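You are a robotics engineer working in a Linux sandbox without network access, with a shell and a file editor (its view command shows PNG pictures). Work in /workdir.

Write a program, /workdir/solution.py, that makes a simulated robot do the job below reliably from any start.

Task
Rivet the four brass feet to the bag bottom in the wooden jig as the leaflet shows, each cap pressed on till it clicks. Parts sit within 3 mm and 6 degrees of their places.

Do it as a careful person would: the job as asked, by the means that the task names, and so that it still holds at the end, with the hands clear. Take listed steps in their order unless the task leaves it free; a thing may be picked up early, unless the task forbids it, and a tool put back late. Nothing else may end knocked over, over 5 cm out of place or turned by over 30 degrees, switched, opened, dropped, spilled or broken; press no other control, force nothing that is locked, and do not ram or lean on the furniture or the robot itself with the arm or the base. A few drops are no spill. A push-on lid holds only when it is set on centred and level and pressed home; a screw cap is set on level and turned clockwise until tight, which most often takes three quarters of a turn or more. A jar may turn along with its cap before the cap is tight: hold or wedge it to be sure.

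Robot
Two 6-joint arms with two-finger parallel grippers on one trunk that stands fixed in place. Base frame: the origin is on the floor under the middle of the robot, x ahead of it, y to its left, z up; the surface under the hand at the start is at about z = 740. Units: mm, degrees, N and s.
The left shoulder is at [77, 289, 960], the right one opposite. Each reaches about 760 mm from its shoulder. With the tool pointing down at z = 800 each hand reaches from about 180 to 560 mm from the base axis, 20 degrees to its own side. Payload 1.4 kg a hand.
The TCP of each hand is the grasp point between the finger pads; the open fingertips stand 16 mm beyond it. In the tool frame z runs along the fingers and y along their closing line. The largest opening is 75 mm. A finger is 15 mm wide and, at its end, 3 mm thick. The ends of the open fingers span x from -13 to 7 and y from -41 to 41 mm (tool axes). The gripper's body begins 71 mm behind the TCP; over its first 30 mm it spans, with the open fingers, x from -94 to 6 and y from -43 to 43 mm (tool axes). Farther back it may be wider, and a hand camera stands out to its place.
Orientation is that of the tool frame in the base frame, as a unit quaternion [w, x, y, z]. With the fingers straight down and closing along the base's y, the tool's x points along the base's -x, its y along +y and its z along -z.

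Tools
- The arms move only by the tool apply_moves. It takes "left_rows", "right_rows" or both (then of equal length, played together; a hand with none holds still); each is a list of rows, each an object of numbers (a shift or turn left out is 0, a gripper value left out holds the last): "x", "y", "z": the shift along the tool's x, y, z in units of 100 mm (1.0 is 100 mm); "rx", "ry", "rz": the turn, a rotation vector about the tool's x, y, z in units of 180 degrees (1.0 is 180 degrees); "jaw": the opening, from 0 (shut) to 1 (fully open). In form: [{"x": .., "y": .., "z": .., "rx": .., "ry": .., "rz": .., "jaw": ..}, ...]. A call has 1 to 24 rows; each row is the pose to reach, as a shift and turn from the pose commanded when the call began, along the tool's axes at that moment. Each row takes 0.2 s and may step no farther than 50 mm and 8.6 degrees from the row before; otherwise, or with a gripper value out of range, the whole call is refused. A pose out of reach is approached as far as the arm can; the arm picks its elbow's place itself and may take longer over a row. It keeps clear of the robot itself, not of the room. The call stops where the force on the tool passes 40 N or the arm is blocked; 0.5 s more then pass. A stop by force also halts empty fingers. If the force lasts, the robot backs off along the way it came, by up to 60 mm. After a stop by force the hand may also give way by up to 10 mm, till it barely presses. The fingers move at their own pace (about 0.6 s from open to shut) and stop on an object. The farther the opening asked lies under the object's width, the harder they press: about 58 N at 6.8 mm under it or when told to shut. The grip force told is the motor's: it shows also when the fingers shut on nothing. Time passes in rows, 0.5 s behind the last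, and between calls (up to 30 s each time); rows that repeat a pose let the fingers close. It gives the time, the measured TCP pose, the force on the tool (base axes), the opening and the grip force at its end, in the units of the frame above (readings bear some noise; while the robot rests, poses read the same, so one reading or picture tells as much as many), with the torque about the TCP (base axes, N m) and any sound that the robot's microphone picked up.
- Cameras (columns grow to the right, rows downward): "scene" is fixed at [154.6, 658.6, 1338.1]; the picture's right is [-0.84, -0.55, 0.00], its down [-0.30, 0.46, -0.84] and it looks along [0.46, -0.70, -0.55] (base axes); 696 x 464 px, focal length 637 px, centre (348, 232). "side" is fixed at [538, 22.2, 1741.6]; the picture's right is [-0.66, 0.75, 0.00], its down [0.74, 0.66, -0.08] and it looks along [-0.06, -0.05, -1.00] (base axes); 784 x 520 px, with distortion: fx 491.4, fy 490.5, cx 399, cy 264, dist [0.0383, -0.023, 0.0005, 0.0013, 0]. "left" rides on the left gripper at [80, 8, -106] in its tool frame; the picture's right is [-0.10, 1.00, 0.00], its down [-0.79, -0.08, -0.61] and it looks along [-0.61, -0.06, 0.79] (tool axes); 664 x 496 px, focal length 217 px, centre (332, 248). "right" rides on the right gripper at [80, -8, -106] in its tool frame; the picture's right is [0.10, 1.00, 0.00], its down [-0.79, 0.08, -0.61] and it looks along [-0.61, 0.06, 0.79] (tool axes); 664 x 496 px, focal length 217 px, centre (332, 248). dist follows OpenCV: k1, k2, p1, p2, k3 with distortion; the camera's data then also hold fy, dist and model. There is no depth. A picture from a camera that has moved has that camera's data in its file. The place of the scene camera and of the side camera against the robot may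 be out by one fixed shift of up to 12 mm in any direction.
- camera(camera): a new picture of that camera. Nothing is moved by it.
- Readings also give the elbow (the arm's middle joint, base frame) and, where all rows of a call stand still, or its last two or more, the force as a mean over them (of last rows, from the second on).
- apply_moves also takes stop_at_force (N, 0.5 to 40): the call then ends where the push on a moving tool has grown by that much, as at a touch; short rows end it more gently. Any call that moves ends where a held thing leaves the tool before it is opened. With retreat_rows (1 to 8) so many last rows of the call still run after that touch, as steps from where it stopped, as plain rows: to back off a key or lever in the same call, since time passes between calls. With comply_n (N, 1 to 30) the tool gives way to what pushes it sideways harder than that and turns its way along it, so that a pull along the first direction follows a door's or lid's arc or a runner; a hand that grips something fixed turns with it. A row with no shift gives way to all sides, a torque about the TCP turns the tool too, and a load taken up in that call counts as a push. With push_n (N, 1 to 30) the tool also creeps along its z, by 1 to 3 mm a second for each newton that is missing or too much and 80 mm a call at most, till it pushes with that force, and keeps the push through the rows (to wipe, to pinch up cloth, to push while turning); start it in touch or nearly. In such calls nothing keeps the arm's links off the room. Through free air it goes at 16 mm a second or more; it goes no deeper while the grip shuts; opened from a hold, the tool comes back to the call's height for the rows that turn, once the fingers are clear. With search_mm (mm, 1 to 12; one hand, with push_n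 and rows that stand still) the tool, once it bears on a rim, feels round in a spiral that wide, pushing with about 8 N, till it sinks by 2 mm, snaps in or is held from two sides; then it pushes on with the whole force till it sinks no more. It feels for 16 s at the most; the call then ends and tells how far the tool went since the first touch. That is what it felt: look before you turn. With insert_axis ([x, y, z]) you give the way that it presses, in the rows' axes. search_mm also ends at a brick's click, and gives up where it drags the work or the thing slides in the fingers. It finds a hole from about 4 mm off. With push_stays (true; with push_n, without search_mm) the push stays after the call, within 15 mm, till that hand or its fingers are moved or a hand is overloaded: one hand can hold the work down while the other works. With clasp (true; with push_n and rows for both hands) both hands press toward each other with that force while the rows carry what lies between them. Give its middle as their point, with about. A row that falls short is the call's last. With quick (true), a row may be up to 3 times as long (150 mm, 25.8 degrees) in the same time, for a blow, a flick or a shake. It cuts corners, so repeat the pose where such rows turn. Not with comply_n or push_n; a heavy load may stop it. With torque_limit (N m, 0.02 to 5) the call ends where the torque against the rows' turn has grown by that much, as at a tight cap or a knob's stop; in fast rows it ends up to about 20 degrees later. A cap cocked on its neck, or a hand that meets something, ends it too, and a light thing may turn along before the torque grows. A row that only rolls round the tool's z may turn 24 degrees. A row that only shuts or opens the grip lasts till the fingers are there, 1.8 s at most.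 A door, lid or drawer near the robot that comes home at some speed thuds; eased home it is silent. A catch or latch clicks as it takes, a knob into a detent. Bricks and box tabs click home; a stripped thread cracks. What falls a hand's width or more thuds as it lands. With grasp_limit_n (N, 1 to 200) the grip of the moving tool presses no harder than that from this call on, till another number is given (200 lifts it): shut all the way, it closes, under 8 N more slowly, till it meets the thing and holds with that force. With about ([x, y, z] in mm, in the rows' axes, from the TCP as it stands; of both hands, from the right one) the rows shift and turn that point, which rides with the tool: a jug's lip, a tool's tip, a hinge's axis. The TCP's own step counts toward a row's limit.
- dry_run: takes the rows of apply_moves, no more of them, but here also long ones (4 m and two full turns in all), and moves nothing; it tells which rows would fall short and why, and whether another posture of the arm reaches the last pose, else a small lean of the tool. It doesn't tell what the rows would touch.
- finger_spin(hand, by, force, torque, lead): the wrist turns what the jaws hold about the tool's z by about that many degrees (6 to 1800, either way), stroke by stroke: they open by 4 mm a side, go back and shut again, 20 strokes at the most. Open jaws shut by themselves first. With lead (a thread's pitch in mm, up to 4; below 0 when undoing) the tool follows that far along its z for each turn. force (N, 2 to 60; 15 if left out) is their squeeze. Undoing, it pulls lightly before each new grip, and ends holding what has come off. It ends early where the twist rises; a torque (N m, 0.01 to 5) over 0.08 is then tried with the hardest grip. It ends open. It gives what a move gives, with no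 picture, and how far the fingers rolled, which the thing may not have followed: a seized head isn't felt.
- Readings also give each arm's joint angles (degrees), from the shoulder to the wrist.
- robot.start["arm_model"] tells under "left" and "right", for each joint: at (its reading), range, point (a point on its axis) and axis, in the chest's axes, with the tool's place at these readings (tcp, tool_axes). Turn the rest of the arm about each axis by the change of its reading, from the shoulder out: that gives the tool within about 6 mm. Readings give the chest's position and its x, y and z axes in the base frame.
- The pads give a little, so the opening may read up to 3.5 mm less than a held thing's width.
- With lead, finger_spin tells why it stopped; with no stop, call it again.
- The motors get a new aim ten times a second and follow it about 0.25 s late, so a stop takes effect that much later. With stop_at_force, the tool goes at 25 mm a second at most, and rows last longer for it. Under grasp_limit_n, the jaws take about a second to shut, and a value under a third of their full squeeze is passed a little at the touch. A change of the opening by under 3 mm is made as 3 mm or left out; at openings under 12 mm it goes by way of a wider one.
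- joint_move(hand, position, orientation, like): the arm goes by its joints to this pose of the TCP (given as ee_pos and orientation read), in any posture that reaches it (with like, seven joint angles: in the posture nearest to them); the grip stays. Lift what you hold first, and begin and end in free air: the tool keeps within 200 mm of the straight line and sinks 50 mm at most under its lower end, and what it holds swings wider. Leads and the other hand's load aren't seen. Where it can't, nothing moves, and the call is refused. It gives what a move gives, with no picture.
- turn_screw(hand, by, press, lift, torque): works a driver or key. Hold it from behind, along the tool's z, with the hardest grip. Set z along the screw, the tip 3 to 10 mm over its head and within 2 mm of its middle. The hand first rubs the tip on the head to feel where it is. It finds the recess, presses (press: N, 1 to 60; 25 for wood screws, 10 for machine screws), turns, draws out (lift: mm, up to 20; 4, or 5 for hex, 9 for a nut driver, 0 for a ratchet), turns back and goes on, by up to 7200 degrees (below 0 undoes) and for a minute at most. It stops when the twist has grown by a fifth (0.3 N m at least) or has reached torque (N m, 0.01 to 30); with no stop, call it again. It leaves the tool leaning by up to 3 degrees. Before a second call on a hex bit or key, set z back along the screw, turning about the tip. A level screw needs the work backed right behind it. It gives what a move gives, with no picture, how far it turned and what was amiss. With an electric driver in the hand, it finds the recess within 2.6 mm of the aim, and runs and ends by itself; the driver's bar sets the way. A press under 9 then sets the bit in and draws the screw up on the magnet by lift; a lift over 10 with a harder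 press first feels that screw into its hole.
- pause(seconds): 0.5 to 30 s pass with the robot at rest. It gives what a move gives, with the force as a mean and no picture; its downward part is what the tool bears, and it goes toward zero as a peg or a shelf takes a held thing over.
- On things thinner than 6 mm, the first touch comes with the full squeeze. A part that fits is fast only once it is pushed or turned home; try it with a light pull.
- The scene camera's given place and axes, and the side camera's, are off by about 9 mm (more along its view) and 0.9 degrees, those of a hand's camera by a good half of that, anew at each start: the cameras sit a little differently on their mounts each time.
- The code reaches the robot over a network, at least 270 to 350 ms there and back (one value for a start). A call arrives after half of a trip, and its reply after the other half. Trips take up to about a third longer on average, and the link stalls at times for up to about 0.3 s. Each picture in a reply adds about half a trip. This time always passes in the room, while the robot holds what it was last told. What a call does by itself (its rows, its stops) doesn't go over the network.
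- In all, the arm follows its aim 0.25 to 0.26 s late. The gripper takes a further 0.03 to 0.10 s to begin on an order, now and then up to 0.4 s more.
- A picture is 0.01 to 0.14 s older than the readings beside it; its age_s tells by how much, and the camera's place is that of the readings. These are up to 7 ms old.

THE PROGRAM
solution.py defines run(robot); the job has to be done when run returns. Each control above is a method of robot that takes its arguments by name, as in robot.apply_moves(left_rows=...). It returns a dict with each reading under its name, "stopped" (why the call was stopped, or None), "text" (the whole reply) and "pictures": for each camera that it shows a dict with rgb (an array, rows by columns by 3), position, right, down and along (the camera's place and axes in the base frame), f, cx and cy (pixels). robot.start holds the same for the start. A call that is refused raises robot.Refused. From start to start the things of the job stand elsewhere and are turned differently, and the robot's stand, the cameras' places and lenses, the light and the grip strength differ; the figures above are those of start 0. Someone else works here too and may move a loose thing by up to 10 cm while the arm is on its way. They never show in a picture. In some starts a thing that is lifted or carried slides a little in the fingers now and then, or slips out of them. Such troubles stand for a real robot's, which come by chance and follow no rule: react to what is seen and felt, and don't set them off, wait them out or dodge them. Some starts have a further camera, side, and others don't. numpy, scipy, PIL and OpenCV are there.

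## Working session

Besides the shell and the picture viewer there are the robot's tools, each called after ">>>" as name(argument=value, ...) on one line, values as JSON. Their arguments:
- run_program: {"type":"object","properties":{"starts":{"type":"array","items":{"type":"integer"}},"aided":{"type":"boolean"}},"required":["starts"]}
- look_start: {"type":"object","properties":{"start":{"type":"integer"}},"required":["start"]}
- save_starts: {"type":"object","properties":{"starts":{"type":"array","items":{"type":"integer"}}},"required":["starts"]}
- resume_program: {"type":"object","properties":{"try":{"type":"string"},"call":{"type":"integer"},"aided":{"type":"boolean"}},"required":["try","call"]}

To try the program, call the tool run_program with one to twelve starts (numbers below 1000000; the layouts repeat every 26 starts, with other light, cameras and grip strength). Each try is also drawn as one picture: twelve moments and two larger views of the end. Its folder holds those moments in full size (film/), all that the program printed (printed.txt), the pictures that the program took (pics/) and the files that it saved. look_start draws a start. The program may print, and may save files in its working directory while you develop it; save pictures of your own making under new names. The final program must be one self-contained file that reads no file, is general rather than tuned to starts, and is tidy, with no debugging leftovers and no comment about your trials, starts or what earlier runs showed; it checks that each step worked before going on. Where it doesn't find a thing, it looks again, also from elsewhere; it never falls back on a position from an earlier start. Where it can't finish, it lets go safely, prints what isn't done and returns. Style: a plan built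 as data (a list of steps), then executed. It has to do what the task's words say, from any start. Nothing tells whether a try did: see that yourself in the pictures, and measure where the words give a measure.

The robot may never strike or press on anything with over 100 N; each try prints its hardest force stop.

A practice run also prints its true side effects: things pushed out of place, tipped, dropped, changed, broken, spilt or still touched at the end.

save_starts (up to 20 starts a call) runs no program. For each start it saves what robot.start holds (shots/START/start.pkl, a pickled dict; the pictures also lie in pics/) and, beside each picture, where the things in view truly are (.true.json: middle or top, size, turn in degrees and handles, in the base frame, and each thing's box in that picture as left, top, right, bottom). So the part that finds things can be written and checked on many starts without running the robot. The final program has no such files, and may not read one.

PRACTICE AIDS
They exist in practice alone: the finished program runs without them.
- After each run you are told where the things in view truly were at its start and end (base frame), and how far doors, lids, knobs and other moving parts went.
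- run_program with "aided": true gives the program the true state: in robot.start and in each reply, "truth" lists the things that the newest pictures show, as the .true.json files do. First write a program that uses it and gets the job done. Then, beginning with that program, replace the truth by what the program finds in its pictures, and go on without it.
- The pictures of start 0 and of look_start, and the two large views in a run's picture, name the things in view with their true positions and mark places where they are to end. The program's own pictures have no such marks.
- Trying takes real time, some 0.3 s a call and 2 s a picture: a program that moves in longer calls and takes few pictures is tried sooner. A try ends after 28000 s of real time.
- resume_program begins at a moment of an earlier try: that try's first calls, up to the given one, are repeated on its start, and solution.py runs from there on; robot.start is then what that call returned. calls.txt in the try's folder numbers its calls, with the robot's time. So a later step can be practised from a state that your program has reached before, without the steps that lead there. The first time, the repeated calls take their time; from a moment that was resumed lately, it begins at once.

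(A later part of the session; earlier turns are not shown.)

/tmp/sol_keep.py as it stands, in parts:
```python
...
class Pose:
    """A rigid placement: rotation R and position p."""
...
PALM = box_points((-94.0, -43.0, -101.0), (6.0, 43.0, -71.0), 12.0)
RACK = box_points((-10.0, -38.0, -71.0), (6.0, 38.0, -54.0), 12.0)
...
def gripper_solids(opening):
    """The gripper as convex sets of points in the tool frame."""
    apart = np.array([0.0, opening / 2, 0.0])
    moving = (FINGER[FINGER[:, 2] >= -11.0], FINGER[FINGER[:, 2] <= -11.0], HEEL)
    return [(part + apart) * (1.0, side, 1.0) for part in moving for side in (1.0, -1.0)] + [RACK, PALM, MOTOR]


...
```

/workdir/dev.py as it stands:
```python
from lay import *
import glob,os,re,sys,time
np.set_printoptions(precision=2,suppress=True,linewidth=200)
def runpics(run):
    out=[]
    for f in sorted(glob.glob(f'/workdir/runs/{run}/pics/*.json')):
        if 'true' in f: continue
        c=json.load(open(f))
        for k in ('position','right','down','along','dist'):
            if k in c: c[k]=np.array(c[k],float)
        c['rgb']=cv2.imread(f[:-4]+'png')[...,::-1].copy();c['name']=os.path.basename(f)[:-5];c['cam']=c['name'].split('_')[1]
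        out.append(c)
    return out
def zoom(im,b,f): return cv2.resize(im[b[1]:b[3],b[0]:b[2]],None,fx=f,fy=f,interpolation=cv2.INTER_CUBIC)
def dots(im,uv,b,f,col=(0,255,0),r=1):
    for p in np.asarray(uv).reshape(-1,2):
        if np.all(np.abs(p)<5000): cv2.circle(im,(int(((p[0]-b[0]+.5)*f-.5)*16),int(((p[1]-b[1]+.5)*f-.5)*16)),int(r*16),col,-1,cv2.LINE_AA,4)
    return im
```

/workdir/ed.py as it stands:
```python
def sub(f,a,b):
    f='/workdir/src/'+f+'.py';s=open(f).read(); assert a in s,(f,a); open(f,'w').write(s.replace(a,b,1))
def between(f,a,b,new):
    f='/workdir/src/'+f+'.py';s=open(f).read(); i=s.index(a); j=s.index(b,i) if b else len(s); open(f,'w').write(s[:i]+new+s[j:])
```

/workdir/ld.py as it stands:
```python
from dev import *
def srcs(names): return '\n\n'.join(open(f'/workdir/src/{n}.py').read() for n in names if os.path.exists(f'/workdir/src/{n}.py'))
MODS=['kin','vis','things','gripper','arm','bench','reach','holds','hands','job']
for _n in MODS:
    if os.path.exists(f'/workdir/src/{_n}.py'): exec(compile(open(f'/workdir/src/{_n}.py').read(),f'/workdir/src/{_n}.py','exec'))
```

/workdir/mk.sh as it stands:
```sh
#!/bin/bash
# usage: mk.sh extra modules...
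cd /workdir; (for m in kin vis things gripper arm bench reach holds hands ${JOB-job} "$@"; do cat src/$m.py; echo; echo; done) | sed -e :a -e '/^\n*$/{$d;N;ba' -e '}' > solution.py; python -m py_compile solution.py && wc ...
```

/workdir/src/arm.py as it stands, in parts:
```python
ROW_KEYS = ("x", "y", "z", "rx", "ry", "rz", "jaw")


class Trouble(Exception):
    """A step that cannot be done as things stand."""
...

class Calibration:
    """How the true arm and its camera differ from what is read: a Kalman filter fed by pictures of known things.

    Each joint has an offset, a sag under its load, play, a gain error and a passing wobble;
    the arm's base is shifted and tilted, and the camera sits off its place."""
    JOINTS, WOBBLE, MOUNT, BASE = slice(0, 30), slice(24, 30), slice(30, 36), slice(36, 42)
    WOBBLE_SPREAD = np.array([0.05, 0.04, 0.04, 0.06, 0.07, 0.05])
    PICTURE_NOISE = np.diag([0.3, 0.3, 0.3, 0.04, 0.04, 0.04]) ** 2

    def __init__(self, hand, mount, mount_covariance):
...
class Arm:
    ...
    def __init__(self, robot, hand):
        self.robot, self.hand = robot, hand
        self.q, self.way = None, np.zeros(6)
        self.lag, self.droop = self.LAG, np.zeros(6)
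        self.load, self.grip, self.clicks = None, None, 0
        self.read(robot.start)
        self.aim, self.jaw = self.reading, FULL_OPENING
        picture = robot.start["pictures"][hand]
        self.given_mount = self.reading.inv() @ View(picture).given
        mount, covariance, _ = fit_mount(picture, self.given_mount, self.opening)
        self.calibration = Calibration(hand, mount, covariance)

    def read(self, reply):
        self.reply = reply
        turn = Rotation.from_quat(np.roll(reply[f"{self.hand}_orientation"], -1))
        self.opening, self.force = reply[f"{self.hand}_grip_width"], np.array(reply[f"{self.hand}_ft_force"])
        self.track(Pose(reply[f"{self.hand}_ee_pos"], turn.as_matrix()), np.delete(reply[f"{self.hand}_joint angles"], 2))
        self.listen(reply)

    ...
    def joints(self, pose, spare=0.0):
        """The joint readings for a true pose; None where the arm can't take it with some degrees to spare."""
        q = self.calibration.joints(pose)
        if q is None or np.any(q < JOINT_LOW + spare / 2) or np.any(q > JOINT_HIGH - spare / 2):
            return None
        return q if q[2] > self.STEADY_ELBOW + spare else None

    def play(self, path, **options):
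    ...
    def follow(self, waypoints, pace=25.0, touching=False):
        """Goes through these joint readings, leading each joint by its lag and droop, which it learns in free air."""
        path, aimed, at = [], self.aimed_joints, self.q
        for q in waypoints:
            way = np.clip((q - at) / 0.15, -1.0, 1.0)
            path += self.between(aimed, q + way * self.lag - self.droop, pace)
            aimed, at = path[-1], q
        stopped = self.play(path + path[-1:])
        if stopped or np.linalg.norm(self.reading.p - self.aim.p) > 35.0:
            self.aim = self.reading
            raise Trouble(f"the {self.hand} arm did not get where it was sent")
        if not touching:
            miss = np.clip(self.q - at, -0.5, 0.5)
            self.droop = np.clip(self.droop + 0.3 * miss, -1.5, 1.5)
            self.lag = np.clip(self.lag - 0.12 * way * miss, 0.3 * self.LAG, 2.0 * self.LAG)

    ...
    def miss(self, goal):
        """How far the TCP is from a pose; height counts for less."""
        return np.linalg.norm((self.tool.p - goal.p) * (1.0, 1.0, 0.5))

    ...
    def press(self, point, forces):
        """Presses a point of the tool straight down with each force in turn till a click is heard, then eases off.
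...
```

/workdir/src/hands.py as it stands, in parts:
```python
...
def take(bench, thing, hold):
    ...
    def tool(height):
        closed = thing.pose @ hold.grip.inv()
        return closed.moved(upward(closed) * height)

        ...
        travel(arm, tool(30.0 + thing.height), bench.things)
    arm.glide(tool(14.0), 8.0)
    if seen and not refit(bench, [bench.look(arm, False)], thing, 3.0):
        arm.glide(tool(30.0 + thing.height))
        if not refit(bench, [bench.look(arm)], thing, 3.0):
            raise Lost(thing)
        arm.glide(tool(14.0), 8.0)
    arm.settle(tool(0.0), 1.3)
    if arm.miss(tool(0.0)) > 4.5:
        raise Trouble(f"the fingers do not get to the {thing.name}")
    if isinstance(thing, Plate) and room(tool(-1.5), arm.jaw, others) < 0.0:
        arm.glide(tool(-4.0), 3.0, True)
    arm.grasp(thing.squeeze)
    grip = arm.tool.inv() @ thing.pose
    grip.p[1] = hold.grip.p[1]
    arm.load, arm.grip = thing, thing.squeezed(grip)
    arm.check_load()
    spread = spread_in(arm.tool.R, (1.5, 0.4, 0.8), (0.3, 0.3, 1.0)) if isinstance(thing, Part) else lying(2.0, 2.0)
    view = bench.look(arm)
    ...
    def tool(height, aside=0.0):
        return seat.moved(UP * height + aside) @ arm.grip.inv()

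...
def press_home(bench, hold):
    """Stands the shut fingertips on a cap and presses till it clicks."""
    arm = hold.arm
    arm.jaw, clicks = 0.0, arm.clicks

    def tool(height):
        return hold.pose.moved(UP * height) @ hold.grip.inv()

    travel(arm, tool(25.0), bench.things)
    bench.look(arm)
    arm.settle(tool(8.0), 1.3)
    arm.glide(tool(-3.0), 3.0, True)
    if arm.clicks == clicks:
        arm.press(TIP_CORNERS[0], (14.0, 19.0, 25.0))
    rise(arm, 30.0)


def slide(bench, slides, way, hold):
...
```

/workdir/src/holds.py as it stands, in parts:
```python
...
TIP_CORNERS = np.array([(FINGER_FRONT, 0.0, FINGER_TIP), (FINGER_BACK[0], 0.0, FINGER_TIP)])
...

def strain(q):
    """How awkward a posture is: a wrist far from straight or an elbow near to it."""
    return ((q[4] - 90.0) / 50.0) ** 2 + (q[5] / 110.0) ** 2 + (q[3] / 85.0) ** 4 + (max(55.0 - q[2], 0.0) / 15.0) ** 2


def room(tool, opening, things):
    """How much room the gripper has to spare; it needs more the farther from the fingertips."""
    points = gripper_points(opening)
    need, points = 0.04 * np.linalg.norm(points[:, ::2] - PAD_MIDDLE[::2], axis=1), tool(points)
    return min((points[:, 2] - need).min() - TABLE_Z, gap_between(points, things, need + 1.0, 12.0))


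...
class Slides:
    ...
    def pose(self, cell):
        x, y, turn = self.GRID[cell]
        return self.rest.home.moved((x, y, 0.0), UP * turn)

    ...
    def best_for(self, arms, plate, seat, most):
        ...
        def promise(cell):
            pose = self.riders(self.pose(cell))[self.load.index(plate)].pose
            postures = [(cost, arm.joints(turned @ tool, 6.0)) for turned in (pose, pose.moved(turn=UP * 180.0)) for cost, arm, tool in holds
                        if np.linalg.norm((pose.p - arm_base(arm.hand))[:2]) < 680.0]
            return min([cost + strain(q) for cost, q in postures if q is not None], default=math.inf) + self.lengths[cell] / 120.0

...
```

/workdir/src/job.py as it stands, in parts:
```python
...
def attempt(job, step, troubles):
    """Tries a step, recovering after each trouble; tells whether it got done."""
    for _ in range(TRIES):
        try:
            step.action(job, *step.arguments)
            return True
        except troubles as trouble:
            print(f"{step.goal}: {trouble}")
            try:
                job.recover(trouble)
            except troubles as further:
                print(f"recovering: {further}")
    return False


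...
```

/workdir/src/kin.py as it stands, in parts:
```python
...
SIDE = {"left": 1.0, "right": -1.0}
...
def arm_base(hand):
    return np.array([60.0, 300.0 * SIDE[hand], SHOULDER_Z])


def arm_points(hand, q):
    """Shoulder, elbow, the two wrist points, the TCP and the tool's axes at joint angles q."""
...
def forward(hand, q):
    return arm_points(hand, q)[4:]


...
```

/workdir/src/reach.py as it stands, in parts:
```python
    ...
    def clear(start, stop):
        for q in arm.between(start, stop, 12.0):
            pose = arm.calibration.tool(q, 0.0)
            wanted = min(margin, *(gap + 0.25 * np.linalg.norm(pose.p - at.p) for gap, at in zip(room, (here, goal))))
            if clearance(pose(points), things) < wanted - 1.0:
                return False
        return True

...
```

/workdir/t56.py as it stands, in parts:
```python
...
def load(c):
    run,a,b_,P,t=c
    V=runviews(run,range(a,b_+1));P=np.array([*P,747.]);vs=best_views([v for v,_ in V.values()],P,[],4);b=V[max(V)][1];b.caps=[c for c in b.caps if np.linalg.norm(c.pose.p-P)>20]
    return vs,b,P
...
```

View /workdir/v/m.png

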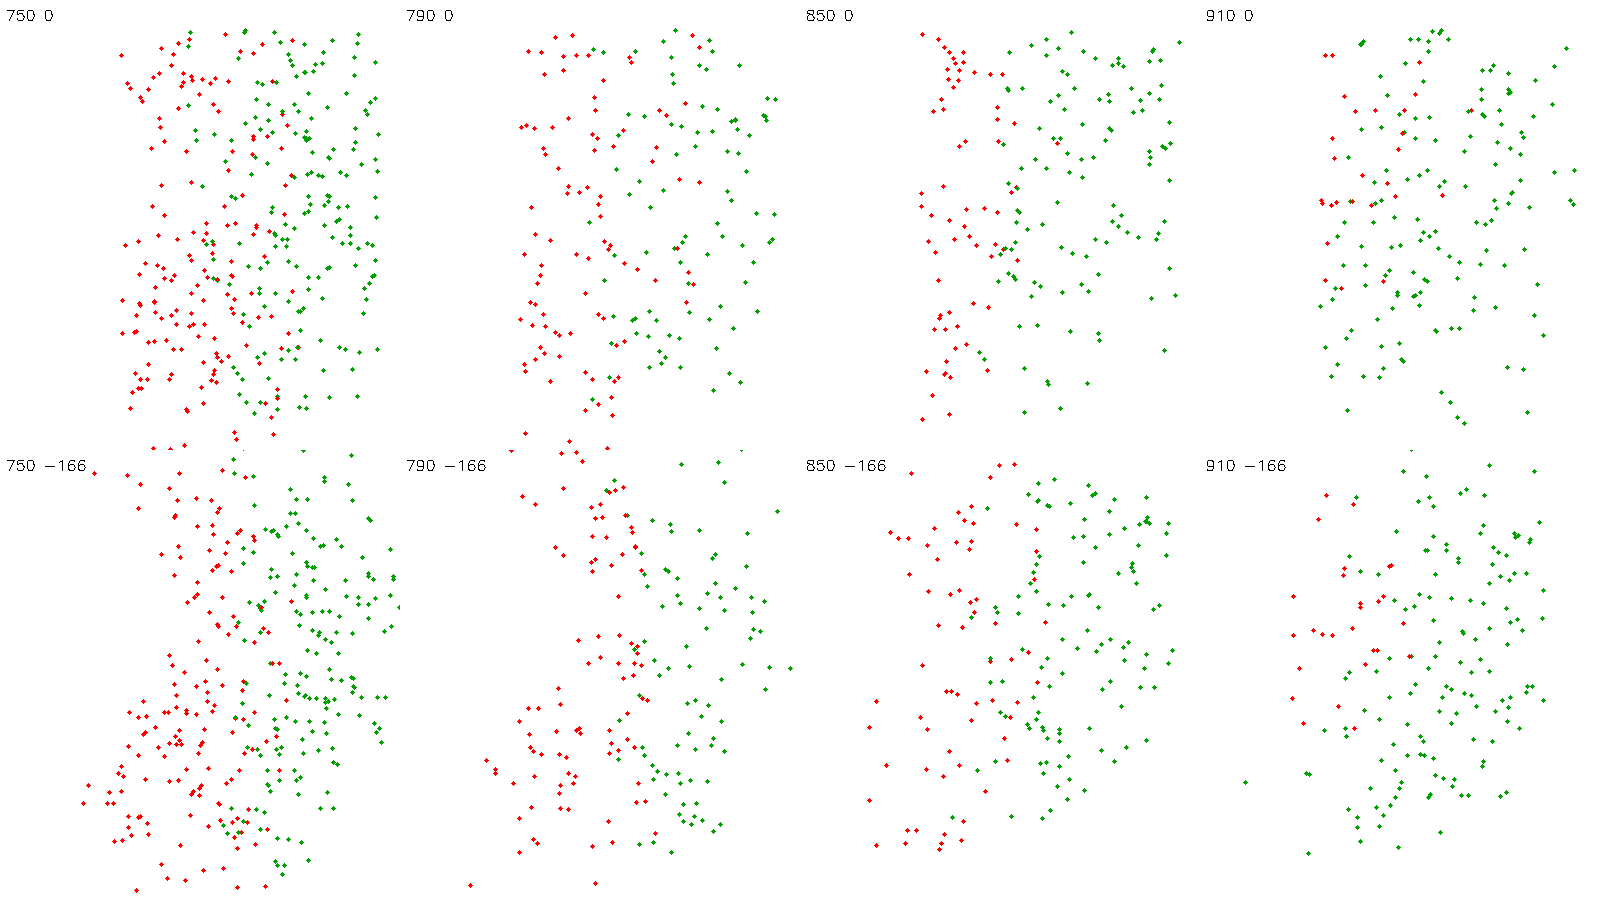

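```bash
cd /workdir; sed -n 1,81p src/gripper.py | head -50; cat > t72.py <<'E'
exec(open('ld.py').read())
import pickle,re,collections
D=pickle.load(open('runs/036_start15/dry.pkl','rb'))
D=[d for d in D if 'every row' in d[-1] or ('body' in d[-1] and 'no clear' in d[-1])]
for zs in ((750,),(790,),(850,),(910,)):
    E=[d for d in D if d[2][2] in zs]
    y=np.array(['body' in d[-1] for d in E])
    T=[(tx,ty,tz) for tx in range(-140,121,20) for ty in (-40,0,40) for tz in range(-260,21,20)]
    P=np.array([[(p+R@np.array(t))*(1,SIDE[h],1) for t in T]+[x*(1,SIDE[h],1) for x in arm_points(h,q)[1:4]] for h,q,p,R,t in E])
    T+=['elbow','wrist','knuckle']
    F=np.concatenate([P[...,0],np.hypot(P[...,0]-60,P[...,1]-300),np.hypot(P[...,0],P[...,1])],axis=1); N=[(a,t) for a in 'xrc' for t in T]
    left=y.copy(); print(zs,len(y),y.sum())
    for it in range(4):
        th=np.sort(F[~y],axis=0)[1]
        got=((F<th)&left[:,None]).sum(0); k=got.argmax(); print('  ',N[k],th[k].round(),got[k]); left&=~(F[:,k]<th[k])
    print('   left',left.sum())
E
OMP_NUM_THREADS=1 python t72.py
```

```text
FULL_OPENING = 75.0
FINGER_FRONT, FINGER_TIP = 6.2, 16.0
FINGER_Z = np.array([16.0, 13.5, 8.0, 0.0, -9.0, -16.0, -24.0, -32.0, -42.0, -62.0])
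FINGER_THICK = np.array([2.8, 3.4, 4.6, 6.1, 7.7, 10.4, 13.7, 17.1, 21.3, 22.0])
FINGER_BACK = np.array([-5.0, -8.0, -13.6, -21.4, -29.2, -35.4, -42.4, -49.1, -58.5, -80.0])


def finger_profile(z, values):
    return np.interp(-np.asarray(z, float), -FINGER_Z, values)


def box_points(low, high, step):
    ticks = [np.linspace(a, b, 2 + int((b - a) / step)) for a, b in zip(low, high)]
    points = np.stack(np.meshgrid(*ticks), axis=-1).reshape(-1, 3)
    return points[np.any((points == low) | (points == high), axis=1)]


def finger_points():
    """Points on a finger whose pad lies in the plane y = 0."""
    points = []
    for z in np.concatenate([np.arange(16.0, -20.0, -3.0), np.arange(-20.0, -63.0, -6.0)]):
        back, thick = finger_profile(z, FINGER_BACK), finger_profile(z, FINGER_THICK)
        for share in np.linspace(0.0, 1.0, int(min((FINGER_FRONT - back) / 3.0, 8.0)) + 1):
            x = FINGER_FRONT + share * (back - FINGER_FRONT)
            points += [(x, 0.0, z), (x, thick + share * (3.0 - thick) * 0.7, z)]
        points += [(FINGER_FRONT, y, z) for y in np.arange(4.0, thick - 2.0, 4.0)]
    return np.array(points)


FINGER = finger_points()
HEEL = box_points((-100.0, 0.0, -72.0), (FINGER_FRONT, 22.0, -62.0), 12.0)
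PALM = box_points((-94.0, -43.0, -101.0), (6.0, 43.0, -71.0), 12.0)
RACK = box_points((-10.0, -38.0, -71.0), (6.0, 38.0, -54.0), 12.0)
MOTOR = np.vstack([ring(33.0, 16, (-44.0, 0.0, z))[0] for z in (-101.0, -130.0, -160.0, -200.0)])
CAMERA_BOOM = np.vstack([np.array([92.0, 0.0, -122.0]) + box_points((-1.0,) * 3, (1.0,) * 3, 1.0) @ rot([0, 1, 0], 38.0) * 13.0,
                         np.linspace((0.0, 0.0, -140.0), (80.0, 0.0, -120.0), 8)])


def gripper_solids(opening):
    """The gripper as convex sets of points in the tool frame."""
    apart = np.array([0.0, opening / 2, 0.0])
    moving = (FINGER[FINGER[:, 2] >= -11.0], FINGER[FINGER[:, 2] <= -11.0], HEEL)
    return [(part + apart) * (1.0, side, 1.0) for part in moving for side in (1.0, -1.0)] + [RACK, PALM, MOTOR]


def gripper_points(opening):
    return np.vstack(gripper_solids(opening) + [CAMERA_BOOM])


def finger_edges(opening):
(750,) 343 163
   ('x', (0, 0, -180)) 204.0 128
   ('x', (-120, 0, 0)) 234.0 15
   ('x', (100, 40, -220)) 114.0 9
   ('c', (80, -40, -60)) 205.0 4
   left 7
(790,) 183 94
   ('x', (-60, 0, -80)) 246.0 77
   ('x', (-40, 0, -260)) 193.0 15
   ('x', (20, -40, -100)) 173.0 1
   ('x', (60, 40, -260)) 107.0 1
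   left 0
(850,) 181 67
   ('x', (-20, 0, -60)) 195.0 55
   ('r', (80, 0, -100)) 89.0 9
   ('x', (-20, 0, 20)) 207.0 3
   ('x', (-140, -40, -260)) 144.0 0
   left 0
(910,) 172 27
   ('r', (-60, 0, -120)) 136.0 17
   ('r', (60, 0, -200)) 71.0 8
   ('x', (-60, 0, -260)) 87.0 1
   ('r', (-100, -40, -40)) 175.0 1
   left 0
```

```bash
cd /workdir; cat > t73.py <<'E'
exec(open('ld.py').read())
import pickle
from scipy.optimize import minimize
D=pickle.load(open('runs/036_start15/dry.pkl','rb'))
D=[d for d in D if ('every row' in d[-1] or ('body' in d[-1] and 'no clear' in d[-1])) and d[2][2]<860]
y=np.array(['body' in d[-1] for d in D])
g=gripper_solids(22.0)
groups=[[np.vstack(g[:6])[::3],np.vstack([RACK,PALM])[::2],np.linspace((-44,0,-166),(-44,0,-110),4),np.array([[80,0,-110.]])] for d in D]
G=[np.array([(d[2]+gr[k]@d[3].T)*(1,SIDE[d[0]],1) for d,gr in zip(D,groups)]) for k in range(4)]
A=[np.array(arm_points(d[0],d[1])[:4])*(1,SIDE[d[0]],1) for d in D]
G.append(np.array([np.linspace(a[2],a[3],4) for a in A])); G.append(np.array([np.linspace(a[1],a[2],8) for a in A]))
def dist(x):
    out=[]
    for P,r in zip(G,x[4:]):
        e=np.stack([P[...,0]-x[0],P[...,2]-x[1],x[2]-P[...,2],P[...,1]-x[3]],-1)
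        out.append((np.linalg.norm(np.maximum(e,0),axis=-1)+np.minimum(e.max(-1),0)).min(1)-r)
    return np.array(out)
def loss(x,s=3.0):
    d=dist(x).min(0); return np.minimum(np.logaddexp(0,np.where(y,d,-d)/s),4).sum()+1e-3*((x[4:]-30)**2).sum()/10
rng=np.random.default_rng(0)
res=[]
for k in range(5):
    x0=np.array([160,940,700,500,15,15,45,30,45,45.])+rng.normal(size=10)*(10,30,60,20,5,5,5,5,5,5)
    r=minimize(lambda x:loss(x,8),x0,method='Powell',options=dict(maxfev=1200)); r=minimize(loss,r.x,method='Powell',options=dict(maxfev=1200))
    d=dist(r.x); print(round(r.fun),((d.min(0)<0)!=y).sum(),len(y),r.x.round(),np.bincount(d.argmin(0)[y]))
E
time OMP_NUM_THREADS=1 python t73.py; grep -n "def in_work_area" -A6 src/bench.py
```

```text
84 29 707 [164. 842. 681. 475.  22.   9.  30.  21.  30.  30.] [222   1   0 101]
80 25 707 [159. 838. 560. 395.  28.  19.  30.  27.  30.  30.] [219   8   0  97]
193 60 707 [131. 966. 660. 542.  40.  19.  30. -13.  30. 111.] [116   2   0  29   0 177]
84 29 707 [164. 842. 690. 476.  22.   3.  30.  21.  30.  30.] [223   0   0 101]
175 58 707 [140. 875. 483. 642.  38.  34.  30. -15. 118.  30.] [134  32   0   0 158]
310:    def in_work_area(self, point):
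311-        """Whether a point is before the leaflets, clear of the other kit and on the jig's side of it."""
312-        middle = self.jig.pose.p[1]
313-        behind = [x > 0.0 and abs(y) < sheet.slabs[0].half[1] + 20.0 for sheet in self.leaflets for x, y, _ in [sheet.pose.inv()(point)]]
314-        beyond = [block.distance(point) < 10.0 or (point[1] - middle) / (block.pose.p[1] - middle) > 1.0 for block in self.blocks]
315-        return not any(behind + beyond)
real	3m15.120s
user	2m48.161s
sys	0m26.913s
```

```bash
cd /workdir; cat > t74.py <<'E'
exec(open('ld.py').read())
import pickle
D=pickle.load(open('runs/036_start15/dry.pkl','rb'))
D=[d for d in D if ('every row' in d[-1] or ('body' in d[-1] and 'no clear' in d[-1]))]
y=np.array(['body' in d[-1] for d in D]); z=np.array([d[2][2] for d in D])
K=np.array([(0,15,16),(0,-15,16),(-100,33,-66),(-100,-33,-66),(92,0,-122),(0,40,-60),(0,-40,-60.)])
P=np.array([d[2]+K@d[3].T for d in D])
for X,Z in ((160,840),(155,850),(160,850),(165,835)):
  for m in (25,30,36,42):
    d=np.hypot(np.maximum(P[...,0]-X,0),np.maximum(P[...,2]-Z,0)).min(1)
    print(X,Z,m,[(zz,int((y&(d>m)&(z==zz)).sum()),int((~y&(d<=m)&(z==zz)).sum())) for zz in (750,790,850,910)])
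d=np.hypot(np.maximum(P[...,0]-160,0),np.maximum(P[...,2]-840,0)).min(1)
for k in np.flatnonzero(y&(d>36)): print(D[k][1].round(),D[k][2].round(),d[k].round(),[a.round() for a in arm_points(D[k][0],D[k][1])[2:4]],P[k,4].round())
E
time OMP_NUM_THREADS=1 python t74.py | cut -c1-200
```

```text
160 840 25 [(750, 9, 8), (790, 6, 4), (850, 11, 1), (910, 27, 0)]
160 840 30 [(750, 4, 16), (790, 3, 9), (850, 10, 2), (910, 27, 0)]
160 840 36 [(750, 0, 31), (790, 2, 13), (850, 9, 7), (910, 27, 0)]
160 840 42 [(750, 0, 43), (790, 2, 19), (850, 6, 15), (910, 27, 0)]
155 850 25 [(750, 4, 4), (790, 5, 4), (850, 13, 1), (910, 27, 0)]
155 850 30 [(750, 2, 17), (790, 4, 5), (850, 11, 2), (910, 27, 0)]
155 850 36 [(750, 1, 29), (790, 3, 10), (850, 9, 3), (910, 27, 0)]
155 850 42 [(750, 0, 43), (790, 0, 19), (850, 8, 9), (910, 26, 0)]
160 850 25 [(750, 2, 12), (790, 4, 5), (850, 11, 1), (910, 27, 0)]
160 850 30 [(750, 1, 24), (790, 3, 10), (850, 10, 3), (910, 27, 0)]
160 850 36 [(750, 0, 41), (790, 2, 15), (850, 9, 9), (910, 27, 0)]
160 850 42 [(750, 0, 48), (790, 0, 23), (850, 6, 17), (910, 26, 0)]
165 835 25 [(750, 11, 13), (790, 8, 8), (850, 10, 2), (910, 27, 0)]
165 835 30 [(750, 7, 26), (790, 3, 10), (850, 9, 7), (910, 27, 0)]
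165 835 36 [(750, 1, 34), (790, 2, 17), (850, 6, 13), (910, 27, 0)]
165 835 42 [(750, 0, 46), (790, 0, 22), (850, 5, 18), (910, 27, 0)]
[ 29. -55. 149.  71.  74. -61.] [ 136. -248.  910.] 54.0 [array([ 106., -274., 1152.]), array([ 122., -265., 1081.])] [ 131. -377.  992.]
[ -7. -66. 152.  83.  56. -79.] [ 122. -250.  910.] 56.0 [array([  80., -302., 1144.]), array([  94., -304., 1071.])] [  79. -389.  957.]
[-46. -27. 142.  76.  57. -98.] [175. 339. 910.] 59.0 [array([ 164.,  407., 1143.]), array([ 153.,  396., 1071.])] [ 89. 456. 958.]
[-15. -12. 146.  45.  86.  -8.] [198. 331. 850.] 37.0 [array([ 235.,  348., 1091.]), array([ 236.,  348., 1017.])] [103. 328. 969.]
[ 25. -11. 145.  39.  81.   7.] [ 204. -200.  850.] 40.0 [array([ 229., -222., 1091.]), array([ 238., -218., 1018.])] [ 111. -251.  960.]
[  5. -53. 156.  45. 122.  34.] [216. 356. 910.] 80.0 [array([ 122.,  295., 1123.]), array([ 160.,  292., 1060.])] [103. 256. 934.]
[ 72. -40. 147.  73.  95. -41.] [ 123. -247.  910.] 53.0 [array([  92., -202., 1147.]), array([  92., -202., 1073.])] [ 149. -328. 1037.]
[-21. -54. 153.  55.  65. -36.] [199. 301. 910.] 71.0 [array([ 114.,  320., 1136.]), array([ 144.,  332., 1070.])] [ 64. 357. 955.]
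[  2. -46. 148.  64.  74. -31.] [ 162. -274.  910.] 55.0 [array([ 143., -297., 1152.]), array([ 160., -297., 1080.])] [  64. -356.  993.]
[-54. -46. 147.  65. 103.  56.] [ 125. -394.  910.] 54.0 [array([ 109., -367., 1153.]), array([ 119., -381., 1081.])] [ 165. -275.  997.]
[ 49.  15. 135.  25.  65. -80.] [218. -72. 790.] 42.0 [array([ 232., -102., 1033.]), array([236., -97., 959.])] [ 304. -177.  861.]
[ 30. -53. 153.  79. 133.  88.] [156. 339. 910.] 58.0 [array([ 112.,  270., 1136.]), array([ 114.,  269., 1062.])] [ 79. 209. 937.]
[ -5. -52. 167.  31.  96.   8.] [ 215. -326.  850.] 59.0 [array([ 119., -305., 1074.]), array([ 160., -309., 1012.])] [  75. -287.  899.]
[ 46.  13. 137.  27.  71. -72.] [225. 109. 790.] 43.0 [array([ 236.,  119., 1035.]), array([239., 116., 961.])] [289. 218. 875.]
[ -0. -43. 164.  31.  72. -17.] [216. 262. 850.] 58.0 [array([ 141.,  301., 1078.]), array([ 176.,  301., 1013.])] [ 87. 325. 903.]
[ 15. -48. 165.  33.  81.  -3.] [198. 238. 850.] 39.0 [array([ 127.,  282., 1079.]), array([ 162.,  272., 1015.])] [ 70. 297. 909.]
[-16. -47. 148.  73.  96.  37.] [ 133. -311.  910.] 54.0 [array([ 134., -322., 1155.]), array([ 143., -324., 1081.])] [  68. -222. 1016.]
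[ 60. -47. 148.  79. 116.  95.] [132. 245. 910.] 55.0 [array([  99.,  231., 1152.]), array([ 100.,  231., 1078.])] [ 18. 169. 979.]
[ 71. -40. 147.  50. 109.  32.] [142. 162. 910.] 55.0 [array([  94.,  203., 1146.]), array([ 103.,  177., 1077.])] [ 25. 238. 974.]
[ 23. -39. 146.  55. 100.  25.] [195. 254. 910.] 68.0 [array([ 156.,  259., 1151.]), array([ 178.,  249., 1081.])] [ 66. 245. 992.]
[ 31. -37. 145.  63.  82. -49.] [171. 245. 910.] 54.0 [array([ 155.,  242., 1155.]), array([ 166.,  236., 1082.])] [ 148.  358. 1010.]
[  7. -13. 146.  42.  80.  -5.] [212. 258. 850.] 49.0 [array([ 240.,  278., 1091.]), array([ 245.,  278., 1017.])] [115. 297. 962.]
[ -1. -41. 147.  55. 102.  31.] [ 203. -316.  910.] 68.0 [array([ 159., -302., 1150.]), array([ 184., -303., 1080.])] [  94. -242.  987.]
[-34. -34. 159.  32.  81. -11.] [ 203. -375.  850.] 44.0 [array([ 150., -361., 1088.]), array([ 173., -377., 1019.])] [  76. -333.  924.]
[ 24. -36. 144.  66. 112.  78.] [ 187. -266.  910.] 58.0 [array([ 167., -252., 1154.]), array([ 173., -249., 1081.])] [ 110. -160.  988.]
[-57. -35. 143.  69.  72. -75.] [132. 395. 910.] 54.0 [array([ 125.,  402., 1156.]), array([ 127.,  404., 1082.])] [ 15. 438. 998.]
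[  9. -38. 148.  41.  84.  -3.] [ 242. -255.  910.] 103.0 [array([ 168., -282., 1141.]), array([ 203., -277., 1076.])] [ 108. -295.  971.]
[ 17. -50. 154.  55. 130.  55.] [204. 339. 910.] 72.0 [array([ 127.,  279., 1128.]), array([ 152.,  271., 1059.])] [102. 228. 932.]
[ 54. -42. 150.  41. 100.  10.] [ 184. -169.  910.] 59.0 [array([ 116., -224., 1138.]), array([ 139., -194., 1074.])] [  72. -257.  965.]
[  1. -35. 146.  68. 101. -35.] [144. 354. 910.] 52.0 [array([ 178.,  298., 1143.]), array([ 178.,  298., 1069.])] [  68.  385. 1039.]
[ -7. -21. 153.  26.  84.  -0.] [258. 307. 850.] 88.0 [array([ 207.,  318., 1088.]), array([ 234.,  321., 1020.])] [126. 304. 928.]
[ 47. -24. 156.  26. 109.  18.] [218. 189. 850.] 57.0 [array([ 151.,  201., 1083.]), array([ 171.,  180., 1015.])] [ 86. 235. 914.]
[-15. -44. 155.  27.  84.  -4.] [271. 339. 910.] 98.0 [array([ 143.,  322., 1117.]), array([ 191.,  334., 1062.])] [122. 321. 938.]
[ 26. -51. 149.  71.  97.  -5.] [134. 291. 910.] 52.0 [array([ 119.,  271., 1152.]), array([ 132.,  264., 1080.])] [  29.  335. 1011.]
[-14. -41. 150.  42. 111.  20.] [ 219. -387.  910.] 80.0 [array([ 154., -324., 1135.]), array([ 189., -333., 1070.])] [ 115. -286.  957.]
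[ 46. -73. 156.  60.  81. -15.] [ 128. -207.  910.] 57.0 [array([  63., -297., 1128.]), array([  94., -265., 1068.])] [  61. -338.  950.]
[ 21. -22. 139.  67.  88.  13.] [153. 248. 910.] 54.0 [array([ 215.,  241., 1146.]), array([ 210.,  243., 1072.])] [  72.  262. 1039.]
[ 54. -27. 141.  57.  77. -15.] [ 125. -169.  910.] 52.0 [array([ 148., -181., 1153.]), array([ 155., -171., 1079.])] [ 103. -284. 1008.]
real	0m0.390s
user	0m0.313s
sys	0m0.052s
```

```bash
cd /workdir; cat > /tmp/e.py <<'E'
exec(open('ed.py').read())
sub('arm','''class Calibration:
''','''def gap_to_body(hand, q):
    """The room between the hand and the robot's own stand and shoulder."""
    points = Pose(*forward(hand, q))(HAND_CORNERS)
    to_stand = np.linalg.norm(np.maximum(points[:, ::2] - STAND_EDGE, 0.0), axis=1).min()
    return min(to_stand - 29.0, np.linalg.norm((points - arm_base(hand))[:, :2], axis=1).min() - 90.0)


class Calibration:
''')
sub('arm','''ROW_KEYS = ("x", "y", "z", "rx", "ry", "rz", "jaw")
''','''ROW_KEYS = ("x", "y", "z", "rx", "ry", "rz", "jaw")
STAND_EDGE = np.array([155.0, 850.0])
HAND_CORNERS = np.array([(x, side * y, z) for x, y, z in ((0, 15, 16), (0, 40, -60), (-100, 33, -66), (92, 0, -122)) for side in (1.0, -1.0)])
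''')
sub('arm','''        return q if q[2] > self.STEADY_ELBOW + spare else None
''','''        cramped = pose.p[0] < 400.0 and gap_to_body(self.hand, q) < spare
        return q if q[2] > self.STEADY_ELBOW + spare and not cramped else None

    def strain(self, q):
        """How awkward a posture is: a wrist far from straight, an elbow near to it, or much like one in which the arm has balked."""
        wariness = sum(4.0 for balked in self.balks if np.abs(q - balked).max() < 14.0)
        return ((q[4] - 90.0) / 50.0) ** 2 + (q[5] / 110.0) ** 2 + (q[3] / 85.0) ** 4 + (max(55.0 - q[2], 0.0) / 15.0) ** 2 + wariness
''')
sub('arm','''        self.load, self.grip, self.clicks = None, None, 0
''','''        self.load, self.grip, self.clicks, self.balks = None, None, 0, []
''')
sub('arm','''        if not touching:
            miss''','''        if not touching and "out of reach" not in self.reply["text"]:
            miss''')
between('holds','def strain(q):','def room(tool','')
sub('hands','''    if arm.miss(tool(0.0)) > 4.5:
''','''    if arm.miss(tool(0.0)) > 4.5:
        arm.balks.append(arm.q)
''')
E
cat ed.py; python /tmp/e.py; grep -n "strain" src/*.py; grep -n "def room" -B3 src/holds.py
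```

```text
def sub(f,a,b):
    f='/workdir/src/'+f+'.py';s=open(f).read(); assert a in s,(f,a); open(f,'w').write(s.replace(a,b,1))
def between(f,a,b,new):
    f='/workdir/src/'+f+'.py';s=open(f).read(); i=s.index(a); j=s.index(b,i) if b else len(s); open(f,'w').write(s[:i]+new+s[j:])
src/arm.py:179:    def strain(self, q):
src/holds.py:70:            options.append((strain(q), turned))
src/holds.py:168:                if all(q is not None for q in postures) and awkward + max(map(strain, postures)) < best[0]:
src/holds.py:170:                    cost = awkward + max(*map(strain, postures), *ends)
src/holds.py:187:            return min([cost + strain(q) for cost, q in postures if q is not None], default=math.inf) + self.lengths[cell] / 120.0
49-    return unit(UP - tool.R[2, 1] * tool.R[:, 1])
50-
51-
52:def room(tool, opening, things):
```

```bash
cd /workdir; sed -i 's/options.append((strain(q), turned))/options.append((arm.strain(q), turned))/; s/map(strain, postures)/map(arm.strain, postures)/g; s/cost + strain(q) for cost, q in postures/cost + arm.strain(q) for cost, arm, q in postures/; s/postures = \[(cost, arm.joints(turned @ tool, 6.0))/postures = [(cost, arm, arm.joints(turned @ tool, 6.0))/' src/holds.py; cat > /tmp/e.py <<'E'
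exec(open('ed.py').read())
sub('hands','''        arm.press(TIP_CORNERS[0], (14.0, 19.0, 25.0))
''','''        arm.press(TIP_CORNERS[0], (14.0, 19.0, 25.0))
    if arm.clicks == clicks:
        arm.balks.append(arm.q)
''')
sub('job','''    """Tries a step, recovering after each trouble; tells whether it got done."""
''','''    """Tries a step, recovering after each trouble; tells whether it got done."""
    for arm in job.arms:
        arm.balks.clear()
''')
E
python /tmp/e.py; grep -n "strain" src/holds.py | cut -c1-170; ./mk.sh devlog; cat sm.sh; sed -n 160,200p runs/035_start16/log.txt | head -0; grep -n "RECOVER" runs/035_start16/log.txt runs/035_start19/log.txt
```

```text
70:            options.append((arm.strain(q), turned))
168:                if all(q is not None for q in postures) and awkward + max(map(arm.strain, postures)) < best[0]:
170:                    cost = awkward + max(*map(arm.strain, postures), *ends)
187:            return min([cost + arm.strain(q) for cost, arm, q in postures if q is not None], default=math.inf) + self.lengths[cell] / 120.0
2292 solution.py
#!/bin/bash
# usage: sm.sh rundir... : short story of the troubles
cd /workdir; for r in "$@"; do echo "--- $r"; python - $r <<'P'
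import sys,re,ast
step=None;last=None
for l in open('runs/'+sys.argv[1]+'/log.txt'):
    s=l.strip()
    if s.startswith('=='): step=s; continue
    out=None
    if s.startswith(('DROP','RECOVER','stray','Traceback')): out=s[:110]
    if s.startswith('DROP'): last=s.split()[1:3]
    if s.startswith('RECOVER'): what='foot' if 'foot' in s else 'cap' if 'cap' in s else 'plate'
    if s.startswith('TRUTH') and 'what' in globals() and what:
        T=ast.literal_eval(s[6:])
        if what=='plate': out='  T '+str([(t[0][-5:],*map(int,t[1]),t[2],t[3]) for t in T if t[0][-5:] in('panel','fener',' rest') or t[3]])
        else: out='  T '+str([(*map(int,t[1]),t[3]) for t in T if what in t[0]])
        what=None
    if out:
        if step: print(step); step=None
        print(' ',out)
P
done
runs/035_start16/log.txt:317: RECOVER #182 Lost('the stiffener is not where it was')
runs/035_start16/log.txt:531: RECOVER #319 Lost('the cap is not where it was')
runs/035_start19/log.txt:323: RECOVER #188 Lost('the stiffener is not where it was')
```

```bash
cd /workdir; sed -n 292,322p runs/035_start16/log.txt | cut -c1-230; echo; sed -n 298,326p runs/035_start19/log.txt | cut -c1-230
```

```text
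    cam [ 0.4   0.14  0.27 -0.04 -0.1   0.11] share 0.97 n143
  look #171 anchored
    fit rest [555.3  90.8 754. ] d[-6.43 -5.82 -0.   -0.   -0.    0.03] share 0.78 n232
    fit stiffener [598.2 134.2 755.1] d[ 0.25  3.7  -0.    0.    0.   -0.34] share 0.95 n180
 TAKE left stiffener at [598. 134. 755.] cost 2.1 lean15 roll0 yaw-45 grip [ 1.7  0.  16.7] q [ 15.  60.  60.  40.  81. -31.]
    cam [-0.42 -0.11  0.83  0.06  0.07  0.06] share 0.99 n138
  look #173 anchored
    fit stiffener [597.2 135.2 755.1] d[-1.06  0.96 -0.    0.    0.   -0.02] share 0.82 n180
  glide #174 t326 F[-3.  1.  0.] w68.3 g0 to [595.3 137.1 785.7] err [-2.05  0.48 -0.7  -0.04  0.17 -0.11]
  look #175 
    fit stiffener [596.9 135.3 755.1] d[-0.29  0.16 -0.    0.    0.    0.04] share 0.73 n179
  glide #176 t329 F[-2.  0. -0.] w68.3 g0 to [595.  137.2 771.7] err [-1.2   0.19 -1.3   0.1   0.46 -0.13]
  glide #177 t330 F[-0.  0.  0.] w68.3 g0 to [595.  137.2 771.7] err [-0.25  0.09  0.28  0.01  0.26 -0.14]
  CALL #178 t332 F[ 3. -0.  0.] w49.4 g10 {'grasp_limit_n': 15.0} [] [578.1, 161.6, 781.2]
    cam [-0.48 -0.04  0.58 -0.02  0.03 -0.05] share 0.96 n76
  look #179 anchored
    fit stiffener [596.7 137.  754.6] d[ 0.51  0.49 -0.    0.    0.   -0.29] share 0.80 n157
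 glide #180 t334 F[ 0. -0. -0.] w49.0 g16 to [595.3 137.5 795.3] err [-0.45 -0.69 -2.    0.23  0.36 -0.02]
   cam [-0.1   0.28  0.13  0.1  -0.01  0.07] share 0.99 n135
 look #181 anchored
   load at [596.7 136.3 773.9] tilt 0.8 grip [ 2.04  0.61 19.35]
 PUT stiffener at [482.7 -53.4 767.2]
  CALL #182 t338 F[-3.  1.  0.] w21.0 g0 {} ['stopped in row 7 (left hand): the held thing left the tool; the commanded pose is now the measured one'] [510.7, 32.1, 827.1]
  !! play Lost('the stiffener is not where it was')
  !! put Lost('the stiffener is not where it was')
 RECOVER #182 Lost('the stiffener is not where it was')
  CALL #186 t344 F[-0.  0. -1.] w59.8 g0 {'position': [509.3, 30.2, 879.3]} [] [509.2, 30.8, 879.0]
  CALL #187 t345 F[-0.  0. -1.] w68.5 g0 {'position': [274.0, -397.4, 929.9]} [] [273.9, -396.8, 930.2]
    cam [ 0.76 -0.02  0.5  -0.07 -0.2   0.07] share 0.92 n75
  look #189 anchored
    cam [ 0.35  0.08  1.06 -0.13 -0.1   0.02] share 0.87 n129

  look #176 anchored
    fit rest [520.  169.5 754. ] d[-1.3   0.62 -0.   -0.    0.    0.03] share 0.99 n224
    fit stiffener [542.4 204.7 754.4] d[ 0.2   2.11  0.    0.   -0.   -0.57] share 0.89 n158
 TAKE left stiffener at [542. 205. 754.] cost 2.3 lean15 roll0 yaw-33 grip [ 1.7  0.  16.7] q [ 13.  63.  55.  50.  86. -19.]
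    cam [-0.19  0.94  0.44 -0.12  0.06 -0.  ] share 0.98 n212
  look #178 anchored
    fit stiffener [541.4 205.  754.4] d[-1.03  0.33  0.    0.    0.   -0.08] share 0.90 n178
  glide #179 t330 F[-1. -0.  1.] w67.8 g0 to [539.1 206.4 784.9] err [-0.31  0.67 -0.04  0.04  0.08 -0.15]
  look #180 
    fit stiffener [541.5 205.2 754.4] d[ 0.16  0.25  0.   -0.   -0.    0.13] share 0.88 n178
  glide #181 t332 F[-1. -0. -0.] w67.8 g0 to [539.3 206.7 770.9] err [-1.35  0.2  -0.86  0.15  0.19  0.05]
  glide #182 t333 F[-1.  1. -0.] w67.8 g0 to [539.3 206.7 770.9] err [-0.05 -0.42  0.46  0.01  0.12  0.03]
  CALL #183 t334 F[-3.  1.  0.] w54.0 g0 {'grasp_limit_n': 15.0} [] [552.9, 185.1, 769.1]
  CALL #184 t336 F[-0.  0. -0.] w49.2 g14 {'grasp_limit_n': 15.0} [] [553.1, 186.1, 769.5]
    cam [-0.32  1.19  0.17 -0.1   0.06  0.06] share 1.00 n214
  look #185 anchored
    fit stiffener [541.4 205.5 754.5] d[ 0.27  0.28  0.    0.    0.   -0.01] share 0.87 n146
 glide #186 t338 F[ 0.  0. -0.] w49.2 g14 to [539.2 206.5 793.5] err [-1.35  0.62 -2.07  0.03  0.05  0.02]
   cam [-0.31  0.74  0.26 -0.03  0.05  0.03] share 0.99 n213
 look #187 anchored
   load at [539.6 206.1 774.9] tilt 0.4 grip [ 1.96  0.38 16.48]
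 PUT stiffener at [460.2  -6.6 767.2]
  CALL #188 t341 F[ 2. -1. -0.] w32.7 g0 {} ['stopped in row 6 (left hand): the held thing left the tool; the commanded pose is now the measured one'] [515.0, 81.2, 819.9]
  !! play Lost('the stiffener is not where it was')
  !! put Lost('the stiffener is not where it was')
 RECOVER #188 Lost('the stiffener is not where it was')
  CALL #192 t347 F[ 5. -3. -0.] w59.7 g0 {'position': [515.7, 83.9, 870.8]} [] [515.9, 83.8, 871.2]
  CALL #193 t348 F[-0.  0. -0.] w68.1 g0 {'position': [272.3, -423.5, 930.0]} [] [271.8, -423.4, 930.2]
    cam [ 0.23 -0.04  0.27 -0.06 -0.09  0.03] share 0.98 n87
```

>>> run_program(starts=[15], aided=true)

```text
start 15: the program ran to its end; ended at 598 s after 328 calls; force stops 0; side effects: none; picture: runs/037_start15/film.png
truly, at the start (base frame, mm): red bottom panel middle [578.0, 79.0, 755.0], turned -93.0 degrees; bottom stiffener middle [665.0, 75.0, 756.0], turned -93.0 degrees; brass bag foot middle [595.0, 310.0, 754.0], turned 19.0 degrees; brass bag foot middle [302.0, 149.0, 754.0], turned 153.0 degrees; brass bag foot middle [559.0, 224.0, 754.0], turned 154.0 degrees; brass bag foot middle [592.0, 263.0, 754.0], turned -170.0 degrees; rivet cap middle [358.0, 4.0, 746.0], turned -29.0 degrees; rivet cap middle [319.0, 77.0, 746.0], turned 24.0 degrees; rivet cap middle [445.0, -246.0, 746.0], turned 90.0 degrees; rivet cap middle [377.0, 81.0, 746.0], turned 38.0 degrees; black cord lock plunger middle [460.0, 437.0, 763.0], turned -90.0 degrees; teal cord lock plunger middle [520.0, 437.0, 763.0], turned -90.0 degrees; cord lock spring middle [460.0, 493.0, 755.0], turned -90.0 degrees; spring block middle [520.0, 465.0, 746.0], turned -90.0 degrees; red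 cord lock plunger middle [580.0, 437.0, 763.0], turned -90.0 degrees; cord lock spring middle [520.0, 493.0, 755.0], turned -90.0 degrees
truly, at the end (base frame, mm): red bottom panel middle [461.0, 79.0, 765.0], turned -91.0 degrees; bottom stiffener middle [460.0, 79.0, 769.0], turned -91.0 degrees; brass bag foot middle [476.0, 5.0, 764.0], turned 158.0 degrees; brass bag foot middle [476.0, 155.0, 764.0], turned 144.0 degrees; brass bag foot middle [443.0, 4.0, 764.0], turned 149.0 degrees; rivet cap middle [443.0, 4.0, 777.0], turned -41.0 degrees; rivet cap middle [476.0, 155.0, 778.0], turned 59.0 degrees; rivet cap middle [475.0, 5.0, 778.0], turned 124.0 degrees; rivet cap middle [445.0, 156.0, 778.0], turned 42.0 degrees; black cord lock plunger middle [460.0, 437.0, 763.0], turned -90.0 degrees; cord lock spring middle [460.0, 493.0, 755.0], turned -90.0 degrees; teal cord lock plunger middle [520.0, 437.0, 763.0], turned -90.0 degrees; cord lock spring middle [520.0, 493.0, 755.0], turned -90.0 degrees; spring block middle [520.0, 465.0, 746.0], turned -90.0 degrees; red cord lock plunger middle [580.0, 437.0, 763.0], turned -90.0 degrees; cord lock spring middle [580.0, 493.0, 755.0], turned -90.0 degrees
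All four feet are riveted.
calls 328 cpu 50
```

```bash
cd /workdir; ./sm.sh 037_start15; grep -n "TAKE\|out of reach" runs/037_start15/log.txt | cut -c1-170 | head -8; cat src/probe6.py
```

```text
--- 037_start15
74: TAKE left foot at [295. 134. 740.] cost 2.0 lean15 roll0 yaw-30 grip [ 6.5  0.  34.6] q [ 31.  18. 136.  11.  88.   1.]
113: TAKE left foot at [546. 229. 740.] cost 1.9 lean10 roll0 yaw-0 grip [ 4.6  0.  34.6] q [ 8. 65. 51. 54. 90.  8.]
153: TAKE left foot at [576. 270. 740.] cost 2.5 lean20 roll0 yaw-0 grip [ 8.4  0.  34.4] q [ 3. 60. 61. 39. 89.  3.]
192: TAKE left foot at [576. 318. 740.] cost 2.4 lean20 roll0 yaw-0 grip [ 8.4  0.  34.4] q [-2. 61. 59. 40. 87. -2.]
231: TAKE left red panel at [575.  85. 754.] cost 4.3 lean-20 roll-3 yaw90 grip [ 0.7  0.  14.9] q [ 12.  74.  42.  58.  70. 104.]
276:  TAKE left rest at [620.  87. 754.] cost 1.8 lean20 roll-0 yaw2 grip [-43.5 -45.   23.4] q [19. 67. 51. 43. 95. 19.]
292: TAKE left stiffener at [530. 266. 754.] cost 1.8 lean-5 roll-0 yaw-89 grip [ 0.8  0.  16. ] q [ 11.  64.  57.  60.  95. -78.]
336:  TAKE left rest at [489. 265. 754.] cost 1.0 lean20 roll0 yaw1 grip [-43.5 -45.   23.4] q [ -3.  37. 111.  13.  88.  -1.]
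import random as _random
_D = dict(at=None, rng=None, left={}, after=0)
_CHANCE = dict(Foot=1, Cap=1, Panel=1, Stiffener=1)
_play0, _carry0 = Arm.play, Job.carry
def _play(arm, path, **options):
    if arm.load and _D['at'] is not None and not options:
        if _D['at'] < len(path):
            k, _D['at'] = _D['at'], None
            if k: _play0(arm, path[:k])
            load, jaw = arm.load, arm.jaw
            LOG('DROP', load.name, load.pose.p.round(), 'row', k, 'of', len(path))
            arm.load, arm.jaw = None, min(load.jaws(arm.grip).width + 8.0, 75.0)
            _play0(arm, path[k:k + 2])
            arm.jaw = jaw
            _play0(arm, (path[k + 2:] or path[-1:]) + path[-1:] * 5)
            arm.load = load
            load.pose = arm.tool @ arm.grip
            arm.check_load()
            return None
        _D['at'] -= len(path)
    return _play0(arm, path, **options)
def _carry(job, thing, hold, seat, entry=0.0):
    if _D['rng'] is None: _D['rng'] = _random.Random(int(job.bench.jig.pose.p.sum() * 1000) + _G.get('SEED', 0))
    name, step = type(thing).__name__, _S['step'].goal
    _D['at'] = None
    if entry and _D['left'].setdefault(step, DROPS[name]) > 0 and _D['rng'].random() < (1.0 if isinstance(thing, Plate) else 0.5):
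        _D['left'][step] -= 1
        rows = np.linalg.norm(thing.pose.p - seat.p) / 25.0 + 6
        _D['at'] = _D['rng'].randint(4, int(rows) + 8)
    try: return _carry0(job, thing, hold, seat, entry)
    finally: _D['at'] = None
Arm.play, Job.carry = _play, _carry
DROPS = dict(Foot=1, Cap=1, Panel=1, Stiffener=1)
```

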